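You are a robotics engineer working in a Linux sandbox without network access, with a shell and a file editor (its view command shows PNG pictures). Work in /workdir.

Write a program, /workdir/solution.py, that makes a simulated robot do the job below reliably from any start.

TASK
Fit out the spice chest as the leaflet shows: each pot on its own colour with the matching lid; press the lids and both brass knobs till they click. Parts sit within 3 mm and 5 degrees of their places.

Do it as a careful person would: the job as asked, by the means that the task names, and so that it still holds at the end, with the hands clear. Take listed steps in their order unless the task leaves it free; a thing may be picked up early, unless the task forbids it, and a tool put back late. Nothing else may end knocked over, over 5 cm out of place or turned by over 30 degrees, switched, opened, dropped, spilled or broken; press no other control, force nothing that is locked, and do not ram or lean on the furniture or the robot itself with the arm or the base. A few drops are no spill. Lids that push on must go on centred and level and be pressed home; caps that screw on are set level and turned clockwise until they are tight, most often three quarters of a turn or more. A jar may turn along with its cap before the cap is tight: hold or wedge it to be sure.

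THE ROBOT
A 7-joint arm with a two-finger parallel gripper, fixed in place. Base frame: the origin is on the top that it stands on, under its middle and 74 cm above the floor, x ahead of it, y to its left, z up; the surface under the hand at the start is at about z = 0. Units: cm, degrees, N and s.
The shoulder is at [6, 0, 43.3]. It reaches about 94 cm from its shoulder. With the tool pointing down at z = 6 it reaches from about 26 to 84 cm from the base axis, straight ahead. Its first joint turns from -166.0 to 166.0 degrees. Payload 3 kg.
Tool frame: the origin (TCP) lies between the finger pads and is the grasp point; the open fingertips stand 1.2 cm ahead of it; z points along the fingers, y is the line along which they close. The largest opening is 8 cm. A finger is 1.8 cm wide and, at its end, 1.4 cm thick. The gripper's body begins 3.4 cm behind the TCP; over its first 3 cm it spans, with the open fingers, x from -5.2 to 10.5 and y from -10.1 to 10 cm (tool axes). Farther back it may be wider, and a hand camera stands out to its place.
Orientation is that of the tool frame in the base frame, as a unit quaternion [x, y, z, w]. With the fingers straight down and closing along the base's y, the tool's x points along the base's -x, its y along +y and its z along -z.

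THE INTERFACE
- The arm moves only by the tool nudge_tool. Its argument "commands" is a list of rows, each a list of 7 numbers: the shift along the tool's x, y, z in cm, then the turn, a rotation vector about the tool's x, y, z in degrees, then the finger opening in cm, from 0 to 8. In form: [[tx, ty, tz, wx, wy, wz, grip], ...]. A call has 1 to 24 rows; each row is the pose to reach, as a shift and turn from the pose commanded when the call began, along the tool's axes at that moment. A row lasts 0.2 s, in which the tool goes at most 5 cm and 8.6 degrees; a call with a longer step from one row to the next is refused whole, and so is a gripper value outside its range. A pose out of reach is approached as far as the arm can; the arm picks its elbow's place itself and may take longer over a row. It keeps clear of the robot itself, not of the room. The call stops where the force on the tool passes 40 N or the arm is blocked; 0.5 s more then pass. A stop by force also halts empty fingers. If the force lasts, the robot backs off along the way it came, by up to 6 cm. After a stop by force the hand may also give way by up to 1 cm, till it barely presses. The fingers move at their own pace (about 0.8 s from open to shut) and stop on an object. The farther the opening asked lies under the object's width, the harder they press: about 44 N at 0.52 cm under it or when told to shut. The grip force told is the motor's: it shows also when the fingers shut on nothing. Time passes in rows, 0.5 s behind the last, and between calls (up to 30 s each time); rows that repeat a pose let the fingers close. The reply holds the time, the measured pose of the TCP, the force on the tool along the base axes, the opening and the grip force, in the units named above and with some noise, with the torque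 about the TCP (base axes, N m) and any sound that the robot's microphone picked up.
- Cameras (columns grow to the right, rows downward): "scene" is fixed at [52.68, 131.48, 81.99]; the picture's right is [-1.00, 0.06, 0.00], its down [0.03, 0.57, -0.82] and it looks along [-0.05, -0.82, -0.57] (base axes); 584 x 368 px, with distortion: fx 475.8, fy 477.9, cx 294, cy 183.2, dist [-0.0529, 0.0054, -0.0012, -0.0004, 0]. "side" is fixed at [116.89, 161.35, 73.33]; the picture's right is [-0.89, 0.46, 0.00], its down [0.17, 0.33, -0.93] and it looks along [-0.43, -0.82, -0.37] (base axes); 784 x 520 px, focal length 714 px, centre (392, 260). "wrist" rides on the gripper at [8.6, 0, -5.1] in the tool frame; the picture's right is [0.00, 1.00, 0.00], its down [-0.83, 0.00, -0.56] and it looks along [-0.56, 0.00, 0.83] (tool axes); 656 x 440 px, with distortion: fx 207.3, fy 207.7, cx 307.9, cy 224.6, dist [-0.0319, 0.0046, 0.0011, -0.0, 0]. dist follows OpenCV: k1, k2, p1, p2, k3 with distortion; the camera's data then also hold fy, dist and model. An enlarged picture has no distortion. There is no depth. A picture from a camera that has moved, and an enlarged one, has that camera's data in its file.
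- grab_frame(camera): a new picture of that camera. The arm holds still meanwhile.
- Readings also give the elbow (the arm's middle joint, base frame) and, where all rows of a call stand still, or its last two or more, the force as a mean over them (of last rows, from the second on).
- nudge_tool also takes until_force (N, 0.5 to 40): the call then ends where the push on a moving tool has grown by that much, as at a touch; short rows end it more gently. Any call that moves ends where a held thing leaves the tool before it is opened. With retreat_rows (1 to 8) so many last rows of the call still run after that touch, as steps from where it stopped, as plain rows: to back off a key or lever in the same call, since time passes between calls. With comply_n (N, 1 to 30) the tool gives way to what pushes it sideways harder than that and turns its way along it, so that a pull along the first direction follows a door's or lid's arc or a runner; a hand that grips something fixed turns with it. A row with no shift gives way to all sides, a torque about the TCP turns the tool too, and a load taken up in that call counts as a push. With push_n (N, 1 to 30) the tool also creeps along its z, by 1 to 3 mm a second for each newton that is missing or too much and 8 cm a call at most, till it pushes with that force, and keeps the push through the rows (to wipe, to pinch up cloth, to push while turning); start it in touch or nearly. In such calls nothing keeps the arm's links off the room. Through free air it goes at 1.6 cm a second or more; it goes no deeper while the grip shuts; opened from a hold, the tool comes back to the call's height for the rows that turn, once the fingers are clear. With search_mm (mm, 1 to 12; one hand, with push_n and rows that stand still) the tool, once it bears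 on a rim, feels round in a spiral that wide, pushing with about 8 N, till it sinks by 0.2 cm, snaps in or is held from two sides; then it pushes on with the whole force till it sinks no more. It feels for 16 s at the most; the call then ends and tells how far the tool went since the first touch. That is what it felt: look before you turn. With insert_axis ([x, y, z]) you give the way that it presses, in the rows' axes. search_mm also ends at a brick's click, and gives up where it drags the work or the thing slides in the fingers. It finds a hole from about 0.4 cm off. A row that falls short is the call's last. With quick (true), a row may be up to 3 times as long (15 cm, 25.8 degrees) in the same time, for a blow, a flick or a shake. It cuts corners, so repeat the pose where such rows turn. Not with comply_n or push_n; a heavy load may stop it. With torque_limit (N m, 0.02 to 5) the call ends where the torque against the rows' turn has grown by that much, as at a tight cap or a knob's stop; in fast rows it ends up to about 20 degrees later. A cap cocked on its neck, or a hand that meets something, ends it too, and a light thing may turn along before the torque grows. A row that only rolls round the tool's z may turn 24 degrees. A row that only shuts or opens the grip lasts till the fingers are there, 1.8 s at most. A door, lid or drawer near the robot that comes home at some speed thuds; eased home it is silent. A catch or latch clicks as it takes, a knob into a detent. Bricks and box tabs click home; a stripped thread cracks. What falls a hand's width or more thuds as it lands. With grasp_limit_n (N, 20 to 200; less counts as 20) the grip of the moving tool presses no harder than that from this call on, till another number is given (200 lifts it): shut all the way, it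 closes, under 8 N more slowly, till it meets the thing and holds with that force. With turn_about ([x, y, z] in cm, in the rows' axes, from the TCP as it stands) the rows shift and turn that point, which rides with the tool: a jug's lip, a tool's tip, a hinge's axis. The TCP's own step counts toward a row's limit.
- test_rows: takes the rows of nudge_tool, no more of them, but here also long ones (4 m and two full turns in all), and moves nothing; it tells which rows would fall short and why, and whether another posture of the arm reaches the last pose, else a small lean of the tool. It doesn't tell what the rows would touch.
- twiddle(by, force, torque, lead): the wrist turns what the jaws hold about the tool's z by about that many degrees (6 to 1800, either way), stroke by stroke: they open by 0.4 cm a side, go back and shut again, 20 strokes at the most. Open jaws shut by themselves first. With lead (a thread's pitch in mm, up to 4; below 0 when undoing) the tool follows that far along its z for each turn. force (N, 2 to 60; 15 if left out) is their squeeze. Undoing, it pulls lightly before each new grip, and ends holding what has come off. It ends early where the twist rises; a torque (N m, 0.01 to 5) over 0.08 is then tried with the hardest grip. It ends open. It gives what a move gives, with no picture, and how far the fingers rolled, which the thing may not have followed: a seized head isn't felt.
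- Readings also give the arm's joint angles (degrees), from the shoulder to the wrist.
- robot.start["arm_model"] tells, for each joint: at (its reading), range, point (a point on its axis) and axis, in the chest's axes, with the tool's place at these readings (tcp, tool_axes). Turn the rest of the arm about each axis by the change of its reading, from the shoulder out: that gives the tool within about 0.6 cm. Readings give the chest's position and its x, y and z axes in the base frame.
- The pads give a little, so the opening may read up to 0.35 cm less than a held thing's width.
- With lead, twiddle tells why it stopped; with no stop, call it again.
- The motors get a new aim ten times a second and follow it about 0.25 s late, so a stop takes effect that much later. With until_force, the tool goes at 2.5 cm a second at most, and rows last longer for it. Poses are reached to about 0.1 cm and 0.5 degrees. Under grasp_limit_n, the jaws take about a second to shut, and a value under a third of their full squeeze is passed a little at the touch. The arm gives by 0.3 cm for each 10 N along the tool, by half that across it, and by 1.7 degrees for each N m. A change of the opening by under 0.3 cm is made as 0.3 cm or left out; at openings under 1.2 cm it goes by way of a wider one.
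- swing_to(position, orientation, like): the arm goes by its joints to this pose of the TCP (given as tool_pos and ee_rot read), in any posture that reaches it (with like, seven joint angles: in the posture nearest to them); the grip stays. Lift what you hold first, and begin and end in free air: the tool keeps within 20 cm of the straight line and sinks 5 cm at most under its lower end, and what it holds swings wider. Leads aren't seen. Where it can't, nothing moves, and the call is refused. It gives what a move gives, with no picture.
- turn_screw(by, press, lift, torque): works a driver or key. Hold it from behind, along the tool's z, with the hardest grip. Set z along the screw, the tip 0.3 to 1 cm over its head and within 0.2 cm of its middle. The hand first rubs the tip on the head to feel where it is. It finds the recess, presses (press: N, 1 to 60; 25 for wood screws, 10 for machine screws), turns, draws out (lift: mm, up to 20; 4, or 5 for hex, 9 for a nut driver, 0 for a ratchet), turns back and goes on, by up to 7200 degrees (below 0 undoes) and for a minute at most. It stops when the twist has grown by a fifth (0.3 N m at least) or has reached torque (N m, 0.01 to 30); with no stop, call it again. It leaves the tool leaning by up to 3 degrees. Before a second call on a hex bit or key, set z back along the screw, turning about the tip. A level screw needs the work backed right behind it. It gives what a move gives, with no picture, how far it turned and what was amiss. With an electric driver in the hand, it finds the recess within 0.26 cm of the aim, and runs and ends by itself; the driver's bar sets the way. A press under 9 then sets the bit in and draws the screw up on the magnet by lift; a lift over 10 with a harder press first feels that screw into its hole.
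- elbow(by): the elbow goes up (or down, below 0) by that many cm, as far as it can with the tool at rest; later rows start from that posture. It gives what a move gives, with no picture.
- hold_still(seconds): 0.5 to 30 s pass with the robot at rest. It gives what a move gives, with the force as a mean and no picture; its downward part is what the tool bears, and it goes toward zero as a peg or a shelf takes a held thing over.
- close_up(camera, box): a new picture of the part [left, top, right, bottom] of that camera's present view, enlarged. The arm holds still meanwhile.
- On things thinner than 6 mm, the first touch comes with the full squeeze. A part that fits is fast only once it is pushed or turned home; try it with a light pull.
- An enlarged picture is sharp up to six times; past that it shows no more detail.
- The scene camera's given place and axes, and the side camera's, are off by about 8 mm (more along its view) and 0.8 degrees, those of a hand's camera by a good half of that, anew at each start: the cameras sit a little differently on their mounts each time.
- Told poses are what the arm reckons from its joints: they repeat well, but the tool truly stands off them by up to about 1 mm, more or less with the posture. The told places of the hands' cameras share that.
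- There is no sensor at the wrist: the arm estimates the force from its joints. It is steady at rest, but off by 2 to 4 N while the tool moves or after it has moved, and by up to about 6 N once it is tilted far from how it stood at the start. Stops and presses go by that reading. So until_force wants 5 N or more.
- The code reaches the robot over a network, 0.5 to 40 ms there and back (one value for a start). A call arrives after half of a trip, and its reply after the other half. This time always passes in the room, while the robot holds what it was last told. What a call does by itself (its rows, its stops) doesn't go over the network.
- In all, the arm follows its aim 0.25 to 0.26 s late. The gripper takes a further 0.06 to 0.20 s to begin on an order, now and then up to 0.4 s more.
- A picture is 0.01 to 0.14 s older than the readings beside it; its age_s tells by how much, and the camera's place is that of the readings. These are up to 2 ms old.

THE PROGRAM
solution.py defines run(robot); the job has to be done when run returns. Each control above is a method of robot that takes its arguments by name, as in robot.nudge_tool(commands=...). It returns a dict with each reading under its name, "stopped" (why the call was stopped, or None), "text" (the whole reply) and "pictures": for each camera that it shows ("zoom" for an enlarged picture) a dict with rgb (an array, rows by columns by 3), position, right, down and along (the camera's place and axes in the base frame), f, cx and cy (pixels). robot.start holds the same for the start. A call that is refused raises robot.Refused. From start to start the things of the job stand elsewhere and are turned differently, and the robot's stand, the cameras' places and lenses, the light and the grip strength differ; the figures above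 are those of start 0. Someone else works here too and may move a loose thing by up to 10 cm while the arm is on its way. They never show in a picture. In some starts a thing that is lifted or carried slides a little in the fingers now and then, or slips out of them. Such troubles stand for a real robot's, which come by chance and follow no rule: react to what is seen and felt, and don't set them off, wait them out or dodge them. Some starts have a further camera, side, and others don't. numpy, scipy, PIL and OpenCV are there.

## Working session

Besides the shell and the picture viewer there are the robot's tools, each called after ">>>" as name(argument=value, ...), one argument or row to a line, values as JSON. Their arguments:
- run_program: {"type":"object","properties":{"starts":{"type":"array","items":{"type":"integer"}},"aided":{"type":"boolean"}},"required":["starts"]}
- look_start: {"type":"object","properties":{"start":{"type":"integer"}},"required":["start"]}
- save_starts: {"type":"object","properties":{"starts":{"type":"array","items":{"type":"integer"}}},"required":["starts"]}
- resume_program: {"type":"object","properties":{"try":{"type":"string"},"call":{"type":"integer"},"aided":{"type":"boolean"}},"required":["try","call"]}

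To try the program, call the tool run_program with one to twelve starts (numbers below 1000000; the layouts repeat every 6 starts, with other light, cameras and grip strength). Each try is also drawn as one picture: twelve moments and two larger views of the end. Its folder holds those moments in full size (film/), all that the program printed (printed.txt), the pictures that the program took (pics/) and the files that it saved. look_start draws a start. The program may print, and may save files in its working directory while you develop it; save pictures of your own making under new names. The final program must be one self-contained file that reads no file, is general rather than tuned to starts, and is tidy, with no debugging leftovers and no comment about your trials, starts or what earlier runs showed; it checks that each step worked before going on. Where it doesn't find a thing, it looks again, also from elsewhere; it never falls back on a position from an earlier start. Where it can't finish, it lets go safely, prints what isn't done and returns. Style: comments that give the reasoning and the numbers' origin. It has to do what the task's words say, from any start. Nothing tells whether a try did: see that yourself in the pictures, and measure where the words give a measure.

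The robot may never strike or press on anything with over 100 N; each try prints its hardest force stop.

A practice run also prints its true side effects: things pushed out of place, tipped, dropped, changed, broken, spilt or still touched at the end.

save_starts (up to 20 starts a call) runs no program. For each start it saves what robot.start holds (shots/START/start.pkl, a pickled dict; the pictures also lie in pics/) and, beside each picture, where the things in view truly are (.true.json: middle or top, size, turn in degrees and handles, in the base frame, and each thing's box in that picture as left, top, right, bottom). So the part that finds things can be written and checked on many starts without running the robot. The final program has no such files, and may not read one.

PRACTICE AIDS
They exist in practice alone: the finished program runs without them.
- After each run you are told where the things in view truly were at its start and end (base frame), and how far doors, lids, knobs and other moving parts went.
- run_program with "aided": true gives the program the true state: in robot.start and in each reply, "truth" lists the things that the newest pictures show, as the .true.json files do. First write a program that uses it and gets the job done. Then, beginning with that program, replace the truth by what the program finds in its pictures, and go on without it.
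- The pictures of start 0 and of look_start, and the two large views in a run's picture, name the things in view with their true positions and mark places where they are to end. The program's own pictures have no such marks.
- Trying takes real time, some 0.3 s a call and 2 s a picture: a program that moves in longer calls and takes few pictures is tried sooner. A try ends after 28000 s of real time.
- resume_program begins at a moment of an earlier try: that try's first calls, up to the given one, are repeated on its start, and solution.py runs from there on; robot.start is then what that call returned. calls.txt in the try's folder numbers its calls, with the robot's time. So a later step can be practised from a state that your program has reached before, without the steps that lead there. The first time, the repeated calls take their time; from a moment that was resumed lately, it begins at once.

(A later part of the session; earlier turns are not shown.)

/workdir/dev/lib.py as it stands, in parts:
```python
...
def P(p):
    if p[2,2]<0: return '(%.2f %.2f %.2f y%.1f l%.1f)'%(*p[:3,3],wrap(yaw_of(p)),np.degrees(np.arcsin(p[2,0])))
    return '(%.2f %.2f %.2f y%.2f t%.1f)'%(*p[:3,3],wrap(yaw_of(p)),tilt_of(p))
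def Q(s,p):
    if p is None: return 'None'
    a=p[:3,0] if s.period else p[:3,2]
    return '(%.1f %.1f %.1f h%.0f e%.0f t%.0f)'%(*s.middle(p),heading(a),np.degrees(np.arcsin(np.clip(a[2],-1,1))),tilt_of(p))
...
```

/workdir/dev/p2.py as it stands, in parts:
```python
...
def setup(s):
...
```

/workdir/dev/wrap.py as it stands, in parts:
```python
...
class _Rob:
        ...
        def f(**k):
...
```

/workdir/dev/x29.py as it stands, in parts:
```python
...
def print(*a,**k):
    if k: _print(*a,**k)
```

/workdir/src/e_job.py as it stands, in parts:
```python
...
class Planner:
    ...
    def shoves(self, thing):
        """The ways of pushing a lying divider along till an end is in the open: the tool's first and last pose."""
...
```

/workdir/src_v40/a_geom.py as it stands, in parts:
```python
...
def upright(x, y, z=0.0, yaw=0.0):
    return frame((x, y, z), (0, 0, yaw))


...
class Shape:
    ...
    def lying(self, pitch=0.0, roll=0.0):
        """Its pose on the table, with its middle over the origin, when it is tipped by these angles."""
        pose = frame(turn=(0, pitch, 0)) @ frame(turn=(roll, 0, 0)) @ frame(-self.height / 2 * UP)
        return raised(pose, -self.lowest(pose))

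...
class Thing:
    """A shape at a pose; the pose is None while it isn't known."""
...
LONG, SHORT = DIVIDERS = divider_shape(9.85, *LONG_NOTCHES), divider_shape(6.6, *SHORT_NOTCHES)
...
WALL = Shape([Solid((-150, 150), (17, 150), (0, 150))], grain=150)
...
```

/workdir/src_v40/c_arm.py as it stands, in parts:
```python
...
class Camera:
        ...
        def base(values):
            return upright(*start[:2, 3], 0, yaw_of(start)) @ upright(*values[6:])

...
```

```bash
cd /workdir && cat src/e_job.py
```

```text
# ---------------------------------------------------------------------------------- handling

class Handling(NamedTuple):
    """How a kind of part is taken and put in."""
    opening: float      # of the fingers round it
    tips: float         # the fingertips' height over the part's foot
    ledges: tuple       # the heights over its seat at which it can catch on something
    tight: float        # the height over its seat below which it has to be pushed
    slack: float        # how exactly it has to be lined up
    leans: tuple        # the hand's leans that may be used


LEANS = (0, -3, -10, 10, -20, 20, -28, 28, 35, 42, 48, 54, 57)
HANDLING = {
    LONG: Handling(2.0, 1.8, (2.2,), 0.45, 0.04, (0,)),
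    SHORT: Handling(2.0, 1.8, (3.2, 2.2, 1.6), 0.45, 0.04, (0,)),
    POT: Handling(6.0, 3.6, (3.2,), 0.45, 0.07, LEANS),
    LID: Handling(3.0, 1.05, (0.6,), 0.45, 0.05, LEANS),
    CLOSED_POT: Handling(3.0, 5.45, (3.2,), 0.45, 0.05, LEANS),
    COVER: Handling(3.8, 5.7, (4.3, 1.8), 0.45, 0.08, (0, 10, -10, 28, 35, 42)),
    KNOB: Handling(3.2, 0.75, (PIN_HEIGHT,), 0.9, 0.05, LEANS),
}


class Pinch(NamedTuple):
    """A place at which a part can be taken when it has fallen, or the usual grasp can't be had."""
    z: float            # of the pads' middle on the part
    width: float
    x: float = 0.0
    roll: float = 0.0   # of the pads' line about the part's x
    risk: float = 0.0   # a cost for a hold in which it may turn or slip
    above: float = 0.0  # by how much the hand stays higher than that


def divider_pinches(shape):
    """A divider is taken by its faces or its edges, but not where a fingertip would catch in a notch."""
    places = [x for x in spaced(-9, 9, 1.5) if abs(x) < shape.radius]
    whole = [x for x in places if all(abs(x - notch) > 0.6 for notch in NOTCHES[shape][0])]
    return ([Pinch(z, 0.5, x) for x in places for z in (0.1, 0.9, 2.3, 3.1)]
            + [Pinch(1.6, 3.2, x, 90 + askew, abs(askew) / 4) for x in whole for askew in spaced(-26, 26, 13)])


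# A pot at the very end of the arm's reach is taken short of its middle, and a knob in one of the
# rack's grooves by what stands out of it.
PINCHES = {POT: [Pinch(z, 4.8) for z in (0.5, 1.8, 3.2, 4.5)] + [Pinch(2.5, 5.0, roll=90, risk=6)]
           + [Pinch(4.5, 4.8, x * side, risk=60 * x) for x in (1.0, 1.5, 2.0) for side in SIDES],
           KNOB: [Pinch(1.2, 1.8), Pinch(0.87, 1.75, roll=90)]
           + [Pinch(0.87, 1.8, 0, roll, 15 * above, above) for above in (1.1, 1.3, 1.5) for roll in (0, 90)],
           LID: [Pinch(0.75, 4.9), Pinch(1.9, 1.6)], COVER: [Pinch(6.6, 2.2)],
           LONG: divider_pinches(LONG), SHORT: divider_pinches(SHORT)}
PINCHES[CLOSED_POT] = PINCHES[POT] + [Pinch(6.3, 1.6)]
# How a part may be let go on its way back to upright: pitch, roll and a cost for what is then left to do.
# From the small angles it tips upright by itself. A divider that lies flat has to be stood on end first.
RESTS = {POT: [(0, 0, 0), (15, 0, 3), (25, 0, 8), (90, 0, 40), (115, 0, 45), (180, 0, 90)],
         LID: [(0, 0, 0), (20, 0, 1), (40, 0, 2), (55, 0, 4), (66, 0, 10), (146, 0, 80), (180, 0, 120)],
         LONG: [(0, 0, 0), (90, 0, 40), (-90, 0, 40), (0, 90, 80), (0, -90, 80)], COVER: [(0, 0, 0)]}
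RESTS[SHORT], RESTS[KNOB], RESTS[CLOSED_POT] = RESTS[LONG], RESTS[POT], RESTS[POT]

NUDGES = [(0, 0), (2, 0), (-2, 0), (0, 2), (0, -2), (3, 3), (-3, -3), (3, -3), (-3, 3), (6, 0), (-6, 0)]
AWKWARD = 8.0           # a saving in cost that is worth setting a thing down and taking it anew
EASY_REACH = 83.0       # from the shoulder's axis; at a pot's height the arm is stretched out at 86
TOUCH = 9.0             # the force reading is off by up to 6 N
STAND_OFF = 7.0         # from this far back the hand camera has the grasp point in mid picture
BACK = frame((0, 0, -STAND_OFF))


class Plan(NamedTuple):
    """A way of carrying a thing."""
    cost: float = np.inf
    grasp: np.ndarray = None        # the tool's pose on the thing
    hold: np.ndarray = None         # the thing's pose in the tool once the fingers have closed
    opening: float = 0.0
    watched: bool = True            # whether the camera can tell how it sits in the fingers
    seat: np.ndarray = None


def cheapest(plans):
    return min(plans, key=lambda plan: plan.cost, default=Plan())


def turns(shape, step=15):
    """The turns after which a shape looks the same."""
    return [upright(0, 0, 0, turn) for turn in range(0, 360, shape.period or step)]


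def off_table(tool, opening):
    """The tool's pose, raised as far as needed to keep the fingertips just off the table."""
    tips = apply(tool, [(0.9 * x, (opening / 2 + 1.4) * y, 1.2) for x in SIDES for y in SIDES])
    return raised(tool, max(0, 0.16 - tips[:, 2].min()))


def is_handy(tool):
    """Whether the hand leans by 72 degrees at most, and by 45 at most where it rolls or dips the camera's side."""
    return tool[2, 2] < -0.3 and tool[2, 0] > -0.71 and abs(tool[2, 1]) < 0.71


def fits_between(thing, tool, opening, width):
    """Whether the open hand is clear of a thing, and both pads bear on it once they have closed to its width."""
    pads = ([(x, s * (width / 2 - 0.3), z) for x in (-0.7, 0, 0.7) for z in spaced(-0.4, 1.1, 0.3)] for s in SIDES)
    return (all(thing.distance(apply(tool, pad)).min() < 0 for pad in pads)
            and thing.distance(apply(tool, hand_shape(round(opening, 1)).skin)).min() > 0.25)


class Planner:
    """Chooses how to take a thing and how to turn it, so that the hand has room at both ends of the way."""

    def __init__(self, scene):
        self.scene, self.arm = scene, scene.arm
        self.failed = []                      # tool poses at which the hand couldn't get round a thing

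    def crowding(self, thing, tool, opening):
        """How hemmed in the hand is by other things; infinite where it is too near one. The table is known best."""
        skin = hand_shape(round(opening, 1)).skin
        points, margins = apply(tool, skin), np.where(skin[:, 2] > -3.3, 0.15, 0.45)      # the fingers', the body's
        gaps = np.array([2 * points[:, 2]] + [other.distance(points) for other in self.scene.known(thing)
                                              if apart(other.pose, tool) < other.shape.radius + 16])
        return ((margins / gaps).max(axis=1) ** 2).sum() if gaps.min() > 0.15 else np.inf

    def effort(self, thing, tool, opening):
        """The cost of working on a thing with the hand there, and of drawing back from it."""
        crowding = self.crowding(thing, tool, opening)
        if np.isinf(crowding) or np.isinf(self.crowding(thing, tool @ BACK, opening)):
            return np.inf
        failures = sum(norm((tool @ BACK - other @ BACK)[:, 3]) < 0.3 for other in self.failed)
        eye = (tool @ self.scene.camera.mount)[:3, 3]
        blind = any(other.shape.hides(other.pose, [tool[:3, 3]], eye, 0) for other in self.scene.known(thing)
                    if apart(other.pose, tool) < other.shape.radius + 9)
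        return 4 * crowding + 10 * (blind + failures) + max(self.arm.strain(tool), self.arm.strain(tool @ BACK))

    def aimed(self, thing, plan, seats):
        """The plan, ending at the best of these seats."""
        costs = [self.effort(thing, off_table(seat @ inverse(plan.hold), plan.opening), plan.opening) for seat in seats]
        return cheapest(plan._replace(cost=plan.cost + cost, seat=seat) for cost, seat in zip(costs, seats))

    def grasps(self, thing, lean, cost):
        """The ways of taking an upright thing with that lean."""
        how = HANDLING[thing.shape]
        sin, cos = np.sin(np.radians(lean)), np.cos(np.radians(lean))
        # The pads' middle (0.3 past the TCP) lies on the part's axis, their lowest corner at `tips`.
        tool, rolls = hand_pose((0.3 * sin, 0, how.tips + 1.2 * cos + 0.9 * abs(sin)), 0, lean), (0,)
        # Leaning far over, the hand stays back by as much as keeps the box on its back 3.5 mm off the table.
        tool = tool @ frame(min(0, apply(tool, (-5.25, 0, -4.4))[2] - 0.35) / cos * UP)
        if thing.shape in DIVIDERS:
            # With its end just past the camera, a divider shows exactly where that end is. Next
            # to the leaflet the hand rolls away, and the divider leans over in its rack.
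            tool[0, 3] = self.scene.camera.mount[0, 3] + 0.5 - thing.shape.radius
            rolls = (0, -4, 4, -7, 7, -10, 10)
        for turn in turns(thing.shape):
            for roll in rolls:
                grasp = frame(turn=(roll, 0, 0)) @ turn @ tool
                effort = self.effort(thing, thing.pose @ grasp, how.opening)
                yield Plan(cost + abs(roll) / 4 + effort, grasp, inverse(turn @ tool), how.opening)

    def can_grasp(self, thing):
        plans = (plan for lean in HANDLING[thing.shape].leans for plan in self.grasps(thing, lean, 0))
        return tilt_of(thing.pose) < 4 and any(np.isfinite(plan.cost) for plan in plans)

    def carry(self, thing, seat):
        """The best plan that brings an upright thing to a seat."""
        plan, seats = Plan(), [seat @ turn for turn in turns(thing.shape)]
        for lean in HANDLING[thing.shape].leans:
            cost = max(lean / 12, -lean / 5)               # leaning back, the camera sees things too flatly
            taking = cheapest(self.grasps(thing, lean, cost) if cost + 0.5 < plan.cost else ())
            if taking.cost < plan.cost:
                plan = cheapest([plan, self.aimed(thing, taking, seats)])
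        return plan

    def stop_over(self, thing, seat):
        """A free spot on which to take a thing anew, if no grasp suits both its place and its seat."""
        direct = self.carry(thing, seat).cost
        for spot in self.scene.free_spots(thing) if direct > AWKWARD else ():
            legs = self.carry(thing, spot), self.carry(Thing(thing.shape, spot), seat)
            if max(leg.cost for leg in legs) + AWKWARD < direct and self.scene.has_room(thing, spot, 2):
                return spot
        return None

    def put_aside(self, thing, points, gap):
        """The best plan that brings an upright thing to a free spot, that far from the points."""
        return cheapest(self.carry(thing, spot) for spot in self.scene.free_spots(thing)
                        if thing.shape.distance(spot, points).min() > gap and self.scene.has_room(thing, spot, 2))

    def sweeps(self, thing):
        """The ways of drawing a small, far thing nearer under the cover: the cover's pose round it, and its pull."""
        scene, cover, away = self.scene, self.scene.cover, (thing.middle - self.arm.shoulder)[:2]
        if thing.shape.period or norm(away) < EASY_REACH + 2 or cover in scene.fitted:
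            return
        for share, turn in product((1, 0.6), (0, -10, 10, -20, 20, -30, 30, -40, 40)):
            # Pushed at a quarter of its height, it slides rather than tips. The wall comes down 1 cm beyond it.
            rim = upright(*thing.middle * (1, 1, 0.5), heading(away) + turn)
            far = rim @ upright(apply(inverse(rim), thing.skin)[:, 0].max() + 1 - COVER_INSIDE, 0)
            pull = frame(rim[:3, 0] * share * (EASY_REACH - norm(away)) / toward(turn)[0])
            if (all(scene.has_room(cover, pose, 1.5, *scene.parts) for pose in (far, pull @ far))
                    and np.isfinite(self.carry(cover, far).cost)):
                yield far, pull

    def shoves(self, thing):
        """The ways of pushing a lying divider along till an end is in the open: the tool's first and last pose."""
        scene, half = self.scene, thing.shape.radius
        if thing.shape not in DIVIDERS or thing.middle[2] > 1.5 or abs(thing.pose[2, 0]) > 0.1:
            return
        for length, side, turn in product((3, 5, 8, 12, 16), SIDES, (90, -90)):
            way, end = toward(heading(side * thing.pose[:3, 0])), thing.pose @ upright(side * (half - 1), 0)
            # The shut fingers go edgewise, where they are narrower than the divider, and start 6 mm behind it.
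            first = off_table(hand_pose(thing.middle * (1, 1, 0) - (half + 2) * way, heading(way) + turn), 0)
            shifts = [frame(step * way) for step in spaced(0, length + 0.6, 1.5)]
            if scene.has_room(Thing(STRETCH), frame(length * way) @ end, 2.6, thing) and all(
                    np.isfinite(self.effort(thing, shift @ first, 0))
                    and scene.has_room(thing, shift @ thing.pose, -0.4) for shift in shifts):
                yield first, shifts[-1] @ first

    def pinches(self, thing):
        """The ways of taking a thing that lies any way up."""
        shape = thing.shape
        for (z, width, x, roll, risk, above), spin in product(PINCHES[shape], range(0, 180, shape.period or 15)):
            pads = raised(thing.pose @ upright(0, 0, 0, spin) @ frame((x, 0, z), (roll, 0, 0)), above)
            opening = width + 1.3
            for side, angle in product((0, 180), range(0, 360, 6)) if not (spin and roll) else ():
                tool = off_table(pads @ upright(0, 0, 0, side) @ frame(turn=(0, angle, 0)) @ frame(-0.3 * UP), opening)
                if is_handy(tool) and fits_between(thing, tool, opening, width):
                    # Held off its middle, a thing may turn in the fingers; a rolled hand is awkward.
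                    cost = risk + np.hypot(x / 2, z - shape.height / 2) + 10 * abs(tool[2, 1])
                    yield Plan(cost, inverse(thing.pose) @ tool, inverse(tool) @ thing.pose, opening, False)

    def parkings(self, thing, rest):
        """Seats on the bare table for a thing that is tipped as at this pose."""
        scene, shape = self.scene, thing.shape
        rest = frame((*-shape.middle(rest)[:2], -shape.lowest(rest))) @ rest
        seats = [spot @ upright(0, 0, 0, yaw) @ rest for spot in scene.free_spots(thing) for yaw in range(0, 360, 30)]
        seats = [seat for seat in seats if scene.has_room(thing, seat, 2)]
        if tilt_of(rest) <= 80:
            return seats
        # Should it roll or topple, that is along its y axis, and there has to be table.
        seats = [seat for seat in seats if scene.inland(apply(seat, [(0, -10, 0), (0, 10, 0)])).min() > -3] or seats
        # What is left lying will be taken anew from the side of its top, so the hand needs room there.
        tools = [hand_pose(shape.middle(seat) + 1.5 * UP, heading(seat[:, 2]), 52) for seat in seats]
        return [seat for seat, tool in zip(seats, tools) if self.effort(thing, tool, 6) < AWKWARD] or seats

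    def turn_up(self, thing):
        """The best plan that turns a fallen thing upright, or as far that way as the hand can lean."""
        @lru_cache(maxsize=None)
        def effort(index):
            return self.effort(thing, thing.pose @ takings[index].grasp, takings[index].opening)

        takings, plan = sorted(self.pinches(thing), key=lambda taking: taking.cost), Plan()
        for pitch, roll, left in RESTS[thing.shape]:
            rest = thing.shape.lying(pitch, roll)
            seats = self.parkings(thing, rest) if left < plan.cost else ()
            for index, taking in enumerate(takings):
                cost = left + taking.cost
                if cost + 1 < plan.cost and is_handy(rest @ taking.grasp) and cost + effort(index) + 1 < plan.cost:
                    plan = cheapest([plan, self.aimed(thing, taking._replace(cost=cost + effort(index)), seats)])
        return plan


class Hand:
    """Takes things, carries them and puts them down, watching what it holds."""

    def __init__(self, scene, planner):
        self.scene, self.planner, self.arm = scene, planner, scene.arm
        self.load = self.plan = None
        self.hold = self.firm = None          # the load's pose in the tool: as last seen, and since it last slid

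    def holds(self):
        return self.load is not None and self.arm.opening > 0.25      # half the thinnest part

    def feel_hold(self):
        if self.load and not self.holds():
            raise Trouble("it slipped out of the fingers")

    def travel(self, goal):
        carried, clear = [], CLEAR
        if self.load:
            self.load.shift_to(self.arm.pose @ self.hold)
            carried = [self.load]
            clear += 0 if self.plan.watched else 3         # it may hang otherwise than planned
        if not self.scene.travel(goal, carried, clear):
            self.feel_hold()
            self.planner.failed.append(goal @ inverse(BACK))
            raise Trouble("the way isn't clear")

    def close_in(self, thing, goal):
        """Goes from the stand-off to the grasp. Comes back if it is stopped, or the thing isn't between the fingers."""
        arm, thought = self.arm, thing.pose
        if not arm.can_reach(goal):
            self.planner.failed += 5 * [goal]      # unlike a stop, this is no matter of chance
            return False
        arm.move(goal @ frame((0, 0, -3.5)), goal, pace=0.5, until_force=12)
        if is_near(arm.pose, goal) and self.scene.locate(thing, NEARLY_STANDING) and is_near(thought, thing.pose):
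            return True
        arm.move(goal @ BACK)
        self.planner.failed.append(goal)
        return False

    def reach_for(self, thing, make_plan):
        """Brings the open fingers round a thing, and returns the plan by which it did."""
        scene, tilt = self.scene, tilt_of(thing.pose)
        for _ in range(4):
            plan = make_plan()
            if np.isinf(plan.cost):
                raise Cramped("there is no room for the hand")
            log('PLAN', thing.name, P(thing.pose), '%.1f' % plan.cost, P(plan.seat), P(plan.seat @ inverse(plan.hold)), P(thing.pose @ plan.grasp))
            self.arm.set_grip(plan.opening)
            self.travel(thing.pose @ plan.grasp @ BACK)
            # Someone may have moved it, or its neighbours, since it was last seen.
            thought = thing.pose
            scene.review(scene.camera.look())
            if not scene.missing() and not scene.locate(thing):
                scene.lose(thing)
            if scene.missing() or abs(tilt_of(thing.pose) - tilt) > 8:
                raise Trouble("things aren't as they were last seen")
            if is_near(thought, thing.pose) and self.close_in(thing, off_table(thing.pose @ plan.grasp, plan.opening)):
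                return plan
        raise Trouble("the fingers can't get round it")

    def shut_on(self, thing, plan):
        self.load, self.plan, self.hold, self.firm = thing, plan, plan.hold, plan.hold
        self.scene.lift(thing)
        self.arm.set_grip(0)
        if not self.holds():
            self.planner.failed.append(self.arm.aim)
        self.see_hold()
        if thing.shape in DIVIDERS:            # still standing, it shows what later looks are compared with
            self.firm = self.hold

    def take(self, thing, make_plan):
        arm = self.arm
        self.shut_on(thing, self.reach_for(thing, make_plan))
        # Low things may stand under the stand's plate, so they leave the way the hand came.
        arm.move(arm.aim @ BACK if thing.middle[2] < 1.4 else raised(arm.aim, STAND_OFF), pace=1.5)
        self.check_hold()

    def see_hold(self):
        """Looks how the load sits in the fingers, and tells whether it has slid."""
        thing, tool, camera = self.load, self.arm.pose, self.scene.camera
        self.feel_hold()
        thing.shift_to(tool @ self.firm)
        if not self.plan.watched:
            return False
        if thing.shape in DIVIDERS:
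            pose, slid = fit_held_divider(camera.look, thing.shape, thing.pose, camera.eye)
        else:
            pose, slid = fit_held(camera.look(thing.skin), thing.shape, thing.pose, self.scene.before(thing))
            self.firm = inverse(tool) @ pose if slid else self.firm
        thing.shift_to(pose)
        self.hold = inverse(tool) @ pose
        log('HOLD', offset(np.eye(4), self.hold @ inverse(self.plan.hold)), P(pose))
        return slid

    def check_hold(self):
        """Makes sure that the load can still be put in. How a divider has slid can't be told exactly."""
        thing, plan = self.load, self.plan
        if self.see_hold() and (thing.shape in DIVIDERS
                                or np.isinf(self.planner.effort(thing, plan.seat @ inverse(self.hold), plan.opening))):
            raise Trouble("it has slid in the fingers")

    def bring_over(self, anchor):
        """Carries the load to above its seat, and looks where the base is, and the pot or pin if one takes it."""
        scene = self.scene
        over = raised(self.plan.seat, HANDLING[self.load.shape].ledges[0]) @ inverse(self.hold)
        self.travel(over @ BACK)
        self.check_hold()
        scene.locate_base()
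        if anchor in scene.pins:
            scene.locate_pin(anchor)
        elif anchor:
            scene.confirm(anchor)
        self.arm.move(raised(over, self.arm.aim[2, 3] - over[2, 3]))

    def line_up(self, seat, height):
        """Brings the load, as it is seen in the fingers, upright to that height over its seat."""
        thing = self.load
        seat = nearest(thing.shape, seat, thing.pose)
        foot = thing.shape.skin[thing.shape.skin[:, 2] < 0.1]
        for _ in range(4):
            self.arm.settle(raised(seat, height) @ inverse(self.hold))
            self.check_hold()
            miss = norm((apply(seat, foot) - apply(thing.pose, foot))[:, :2], axis=1).max()
            log('MISS %.3f' % miss, offset(thing.pose, seat))
            if miss < HANDLING[thing.shape].slack and tilt_of(thing.pose) < 1.5:
                break

    def height_over(self, seat):
        """How far the load's highest-standing part still is from its seat."""
        return (self.load.skin[:, 2] - self.load.shape.skin[:, 2]).max() - seat[2, 3]

    def feel_down(self, depth, last_stretch=0.7):
        """Goes down by that much, or till it touches."""
        arm, goal = self.arm, raised(self.arm.aim, -depth)
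        # A stop takes 0.3 s and a touch grows by 10 N a millimetre, so the last stretch goes slowly.
        if depth < last_stretch + 0.2 or arm.move(raised(goal, last_stretch), pace=0.2, until_force=TOUCH):
            arm.move(goal, pace=0.07, until_force=TOUCH)

    def lower(self, seat, height):
        """Lowers the load to that height over the seat, and returns the height at which it stops."""
        self.feel_down(self.load.pose[2, 3] - seat[2, 3] - height)
        self.see_hold()
        log('LEDGE', '%.1f %.2f' % (height, self.height_over(seat) - height))
        return self.height_over(seat)

    def sink(self, seat):
        """Lowers the load past each ledge. Where it catches, it is lifted and offered again a little aside."""
        how = HANDLING[self.load.shape]
        ahead, self.arm.clicked = how.ledges, False
        for x, y in NUDGES:
            self.line_up(seat @ upright(x * how.slack, y * how.slack), ahead[0] + 0.3)
            passed = all(self.lower(seat, ledge - 0.4) < ledge - 0.15 for ledge in ahead)
            if self.arm.clicked or passed and self.lower(seat, -0.2) < how.tight:
                return
            ahead = [ledge for ledge in how.ledges if ledge < self.height_over(seat) + 0.3] or how.ledges[-1:]
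            self.arm.move(raised(self.arm.aim, ahead[0] + 0.7 - self.height_over(seat)), pace=0.5)
        raise Trouble("it won't go in")

    def centre(self, pot, seat):
        """Shifts a pot that stands a little off onto its spot, lifting it just clear of the floor."""
        arm, shift = self.arm, upright(*(seat - pot.pose)[:2, 3])
        plan = self.reach_for(pot, lambda: self.planner.carry(pot, seat))
        # The shift counts from where the pot is seen in this posture, so the arm's own error drops out.
        seat = shift @ upright(*pot.pose[:2, 3], seat[2, 3], yaw_of(pot.pose))
        self.shut_on(pot, plan._replace(seat=seat))
        over = upright(*(seat - pot.pose)[:2, 3], 0.15) @ arm.pose
        arm.move(raised(arm.pose, 0.15), over, over, pace=0.05, until_force=TOUCH)
        self.feel_down(0.4)
        self.let_go()
        pot.shift_to(seat)

    def push(self, *forces, pace=0.07):
        """Pushes down, harder each time, till there is a click. A push fit takes up to 25 N."""
        for force in forces:
            if not self.arm.clicked:
                # The arm gives by 0.3 cm for each 10 N, and eases off by itself after a stop.
                self.arm.move(raised(self.arm.aim, -0.5 - 0.03 * force), pace=pace, until_force=force)

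    def press_home(self, thing):
        """Pushes on a thing's top with the closed fingertips, since a weak grip slides down a tight part."""
        tools = [thing.pose @ turn @ hand_pose(thing.shape.height * UP, 0, lean) @ frame(-1.2 * UP)
                 for lean in LEANS if abs(lean) <= 20 for turn in turns(thing.shape)]
        efforts = [self.planner.effort(thing, tool, 0) + (180 - tilt_of(tool)) / 2 for tool in tools]
        if np.isfinite(min(efforts)):
            tool = tools[np.argmin(efforts)]
            self.arm.set_grip(0)
            self.travel(tool @ BACK)
            self.arm.settle(raised(tool, 1.5))
            self.feel_down(1.5, last_stretch=1.5)
            self.push(16, 28, 36, pace=0.035)  # fingertips give less than a grip does
            self.arm.move(tool @ BACK)

    def let_go(self):
        arm = self.arm
        if self.holds():
            if arm.force[2] > TOUCH:           # else the hand would spring down as the fingers open
                arm.move(raised(arm.aim, arm.force[2] / 150), pace=0.05)
            arm.set_grip(self.plan.opening)
        self.load = None
        arm.move(arm.aim @ BACK)

    def set_down(self):
        """Sets the load on the table at the plan's seat, by touch, so it doesn't matter how it hangs."""
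        arm, thing, plan = self.arm, self.load, self.plan
        self.travel(raised(off_table(plan.seat @ inverse(plan.hold), plan.opening), STAND_OFF))
        height = STAND_OFF
        # The long divider stands on end only within 1.4 degrees of plumb, so that is trued up by eye.
        for height in (3, 1.5) if thing.shape in DIVIDERS and abs(plan.seat[2, 0]) > 0.9 else ():
            thing.shift_to(arm.pose @ self.hold)
            found = fit_tumbled(self.scene.camera.look(thing.skin), thing.shape, thing.pose, ())
            log('PLUMB', Q(thing.shape, found.pose), '%.2f' % found.score, offset(plan.seat, found.pose))
            if found.score > PLAIN and norm(offset(thing.pose, found.pose)[3:]) < 20:
                self.hold = inverse(arm.pose) @ found.pose
            arm.settle(raised(plan.seat, height) @ inverse(self.hold))
        self.feel_down(height + 0.4, last_stretch=2.5)
        self.feel_hold()
        self.let_go()
        thing.shift_to(plan.seat)
        thing.fallen, thing.lead = True, 0.06
        if not self.scene.locate(thing):
            self.scene.lose(thing)

    def shove(self, thing, first, last):
        """Pushes a thing over the table with the shut fingertips."""
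        arm = self.arm
        arm.set_grip(0)
        self.travel(first @ BACK)
        arm.move(first, last, pace=0.15, until_force=TOUCH)
        arm.move(arm.aim @ BACK, pace=1.0)
        thing.shift_to(upright(*(arm.pose - first)[:2, 3]) @ thing.pose)
        thing.fallen = True
        self.scene.lose(thing)                 # so that a new look tells how it lies now

    def draw_in(self, thing, far, pull):
        """Lowers the cover over a thing that is out of reach, draws it nearer and puts the cover back."""
        arm, cover = self.arm, self.scene.cover
        self.take(cover, lambda: self.planner.carry(cover, far))
        tool = self.plan.seat @ inverse(self.hold)
        self.plan = self.plan._replace(seat=upright(*cover.pose[:2, 3], 0, yaw_of(cover.pose)))
        self.travel(raised(pull @ tool, STAND_OFF))
        self.check_hold()
        # A wall may stand out there, so all of this way is felt.
        arm.move(raised(tool, STAND_OFF), tool, pull @ tool, pace=0.3, until_force=12)
        arm.move(raised(arm.aim, STAND_OFF), pace=1.0)
        thing.shift_to(pull @ thing.pose)
        self.set_down()
        self.scene.lose(thing)                 # so that a new look tells how far it came

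    def free(self):
        """After a trouble: rises, and sets down what it still holds."""
        arm, thing = self.arm, self.load
        if thing:
            thing.shift_to(arm.pose @ self.hold)
            arm.move(raised(arm.aim, STAND_OFF * (arm.pose[2, 3] < 20)), pace=1.0)
            if self.holds():
                seats = self.planner.parkings(thing, self.plan.seat)
                plan = self.planner.aimed(thing, self.plan._replace(cost=0), seats)
                if np.isinf(plan.cost):
                    raise Trouble("there is nowhere to set it down")
                self.plan = plan
                self.set_down()
            else:
                self.load, thing.fallen = None, True
                self.scene.lose(thing)
```

```bash
cd /workdir && cat src/f_job.py
```

```text
# --------------------------------------------------------------------------------------- job

class Job:
    """Works through the leaflet, always at the first step that isn't done."""

    def __init__(self, robot):
        self.troubles = (Trouble, robot.Refused)
        self.scene = Scene(Arm(robot))
        self.planner = Planner(self.scene)
        self.hand = Hand(self.scene, self.planner)
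        scene = self.scene
        self.order = [*scene.dividers, *scene.pots.values(), *scene.lids.values(), scene.cover, *scene.knobs]
        self.homes = {}                       # each part's pose on the base
        # What each lid and knob has yet to be pressed onto.
        self.unpressed = dict(zip([*scene.lids.values(), *scene.knobs], [*scene.pots.values(), *scene.pins]))
        self.silent = []                      # those that were pressed, but gave no click
        self.centrings = Counter()
        self.shaken = False                   # whether there was a trouble since the chest was last looked over

    def prepare(self):
        scene = self.scene
        scene.calibrate()
        homes = [upright(0, 0, FLOOR)] + [upright(side * PITCH / 2, 0, FLOOR, 90) for side in SIDES]
        homes += [upright(*scene.spots[colour], z) for z in (FLOOR, FLOOR + POT_HEIGHT - PLUG) for colour in COLOURS]
        homes += [upright(0, 0, WALL_TOP)] + [upright(side * PIN_X, 0, WALL_TOP + TAB) for side in SIDES]
        self.homes = dict(zip(self.order, homes))
        log('CAL', offset(np.eye(4), scene.camera.error), P(scene.base.pose))

    def seat(self, thing):
        """Where a part goes; a lid or knob follows its pot or pin."""
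        seat = self.scene.base.pose @ self.homes[thing]
        if thing in self.unpressed:
            seat[:2, 3] = self.unpressed[thing].pose[:2, 3]
        return seat

    def is_in(self, thing):
        return thing in self.scene.fitted and thing not in self.unpressed

    def is_off(self, thing, allowed):
        """Whether a pot stands off its spot. Slots and pins leave the other parts no such play."""
        return thing.shape in POTS and apart(thing.pose, self.seat(thing)) > allowed

    def next_part(self):
        """Of the 3 mm allowed, 0.8 are kept for the camera's error. A pot is centred anew four times at most."""
        return next((thing for thing in self.order
                     if not self.is_in(thing) or self.is_off(thing, 0.22) and self.centrings[thing] < 4), None)

    def put_in(self, thing):
        hand, scene, anchor = self.hand, self.scene, self.unpressed.get(thing)
        hand.take(thing, lambda: self.planner.carry(thing, self.seat(thing)))
        hand.bring_over(anchor)
        seat = self.seat(thing)
        hand.sink(seat)
        if anchor:
            hand.push(16, 28)
        hand.let_go()
        thing.shift_to(seat)
        if anchor and not hand.arm.clicked:
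            log('NOTE tips')
            hand.press_home(thing)
            self.silent += [] if hand.arm.clicked else [thing]
        scene.confirm(thing)
        scene.fitted.append(thing)
        self.unpressed.pop(thing, None)
        log('SEATED', thing.name, offset(self.seat(thing), thing.pose))
        if thing.shape is LID:
            scene.join(anchor, thing)
            self.order.remove(thing)

    def centre(self, pot):
        self.centrings[pot] += 1
        log('OFF', pot.name, offset(self.seat(pot), pot.pose))
        self.hand.centre(pot, self.seat(pot))
        self.scene.locate_base()
        self.scene.confirm(pot)
        self.scene.fitted.append(pot)
        log('CENTRED', pot.name, offset(self.seat(pot), pot.pose))

    def advance(self, thing):
        """Brings a part one step nearer to its place."""
        hand, planner = self.hand, self.planner
        self.scene.survey()
        if thing in self.scene.fitted:
            self.centre(thing)
        elif not planner.can_grasp(thing):
            hand.take(thing, lambda: planner.turn_up(thing))
            hand.set_down()
        elif (spot := planner.stop_over(thing, self.seat(thing))) is not None:
            hand.take(thing, lambda: planner.carry(thing, spot))
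            hand.set_down()
        else:
            self.put_in(thing)
        if thing is not self.scene.cover and self.next_part() is self.scene.cover:
            self.scene.inspect()               # a last look at what the cover will shut in

    def make_room(self, points, gap, *but):
        """Puts aside the nearest loose part that stands within that gap of the points. Tells whether there was one."""
        gaps = {other: other.distance(points).min() for other in self.order
                if other not in (*but, *self.scene.fitted) and tilt_of(other.pose) < 4}
        for other in sorted(gaps, key=gaps.get):
            if gaps[other] < gap and np.isfinite(self.planner.put_aside(other, points, gap).cost):
                self.hand.take(other, lambda: self.planner.put_aside(other, points, gap))
                self.hand.set_down()
                return True
        return False

    def get_at(self, thing):
        """Brings a part into the open or within reach, or clears a hand's breadth round it. Tells whether it could."""
        scene, cover = self.scene, self.scene.cover
        if shove := next(self.planner.shoves(thing), None):
            log('SHOVE', Q(thing.shape, thing.pose), P(shove[0]), P(shove[1]))
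            self.hand.shove(thing, *shove)
            return True
        sweeps = list(self.planner.sweeps(thing))
        for far, pull in sweeps:
            if all(scene.has_room(cover, pose, 1.5, thing) for pose in (far, pull @ far)):
                log('DRAW', thing.name, P(thing.pose), P(far), P(pull @ far))
                self.hand.draw_in(thing, far, pull)
                return True
        ways = [np.vstack([apply(far, COVER.skin), apply(pull @ far, COVER.skin)]) for far, pull in sweeps]
        return any(self.make_room(way, 2, thing, cover) for way in ways) or self.make_room(thing.skin, 9, thing)

    def work(self):
        """Goes on till all is done, or one part has taken a dozen goes."""
        goes = Counter()
        while (thing := self.next_part()) and goes[thing] < 12:
            try:
                if self.shaken and self.homes:
                    self.hand.free()
                    self.scene.inspect()
                    self.shaken = False
                    continue
                if not self.homes:
                    self.prepare()
                try:
                    self.advance(thing)
                except Cramped:
                    log('CRAMPED', thing.name)
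                    if not self.get_at(thing):
                        if thing not in self.scene.fitted:         # a fresh look may show it otherwise
                            self.scene.lose(thing)
                        raise
            except self.troubles as trouble:
                log('TROUBLE', thing.name, trouble, P(self.hand.arm.pose), self.hand.arm.opening)
                print(f"{thing.name}: {trouble}")
                self.shaken = True
            goes[thing] += 1

    def leave(self):
        """Lowers whatever is still held onto what is under it, and takes the hand away."""
        hand, arm = self.hand, self.hand.arm
        if hand.holds():
            hand.feel_down(arm.pose[2, 3], last_stretch=arm.pose[2, 3])
            hand.let_go()
        arm.move(raised(arm.aim, max(0, 22 - arm.pose[2, 3])))

    def report(self):
        undone = [thing.name for thing in self.order if not self.is_in(thing) or self.is_off(thing, 0.3)]
        undone += [f"{thing.name} (no click)" for thing in self.silent]
        print("Not done: " + ", ".join(undone) if undone else "The spice chest is fitted out.")


def run(robot):
    job = Job(robot)
    try:
        job.work()
    except Missing as missing:
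        print(missing)
    job.leave()
    job.report()
```

```bash
cd /workdir && ls runs | tail -3 && cat > dev/q7.py <<'EOF'
from lib import *
import lib
from p2 import setup
lib.log=lambda *a:0
L=1
job,S=setup(L); A=S.arm
st=pickle.load(open([f for f in sorted(glob.glob('/workdir/runs/0[234]*_start*/state*.pkl')) if int(f.split('start')[1].split('/')[0])%6==L][-1],'rb'))
S.leaflet.pose=[t[2] for t in st['things'] if t[1]=='LEAFLET'][0]; S.wall=Thing(WALL,S.leaflet.pose); S.things.append(S.wall); S.table=st['table']
S.dividers[0].pose=S.base.pose@upright(0,0,2); S.dividers[2].pose=upright(7.5,-50,0,0); S.lids['white'].pose=upright(2.4,-41.2); S.lids['black'].pose=upright(41.3,-1.5)
S.lids['yellow'].pose=upright(9,-21); S.knobs[0].pose=upright(0,-22)
d=S.dividers[1]
print('base',P(S.base.pose),'rack',P(S.rack.pose))
for dx in (0,1):
  for roll in (-90,-80):
    d.pose=upright(20.9+dx,-30.5,0,3)@SHORT.lying(0,roll); t=time.time()
    sh=list(job.planner.shoves(d))
    print(dx,roll,Q(SHORT,d.pose),len(sh),[(P(a),P(b)) for a,b in sh[:2]],'%.0fs'%(time.time()-t))
EOF
cd dev && python3 q7.py
```

```text
048_start96
048_start97
048_start98
base (40.40 -20.50 0.00 y-179.00 t0.0) rack (20.90 -37.30 0.00 y-178.00 t0.0)
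0 -90 (20.9 -30.5 0.3 h3 e0 t90) 10 [('(29.49 -30.05 1.36 y-87.0 l-0.0)', '(25.90 -30.24 1.36 y-87.0 l-0.0)'), ('(29.49 -30.05 1.36 y93.0 l-0.0)', '(25.90 -30.24 1.36 y93.0 l-0.0)')] 2s
0 -80 (20.9 -30.5 0.5 h3 e0 t80) 10 [('(29.49 -30.05 1.36 y-87.0 l-0.0)', '(25.90 -30.24 1.36 y-87.0 l-0.0)'), ('(29.49 -30.05 1.36 y93.0 l-0.0)', '(25.90 -30.24 1.36 y93.0 l-0.0)')] 2s
1 -90 (21.9 -30.5 0.3 h3 e0 t90) 0 [] 0s
1 -80 (21.9 -30.5 0.5 h3 e0 t80) 0 [] 0s
```

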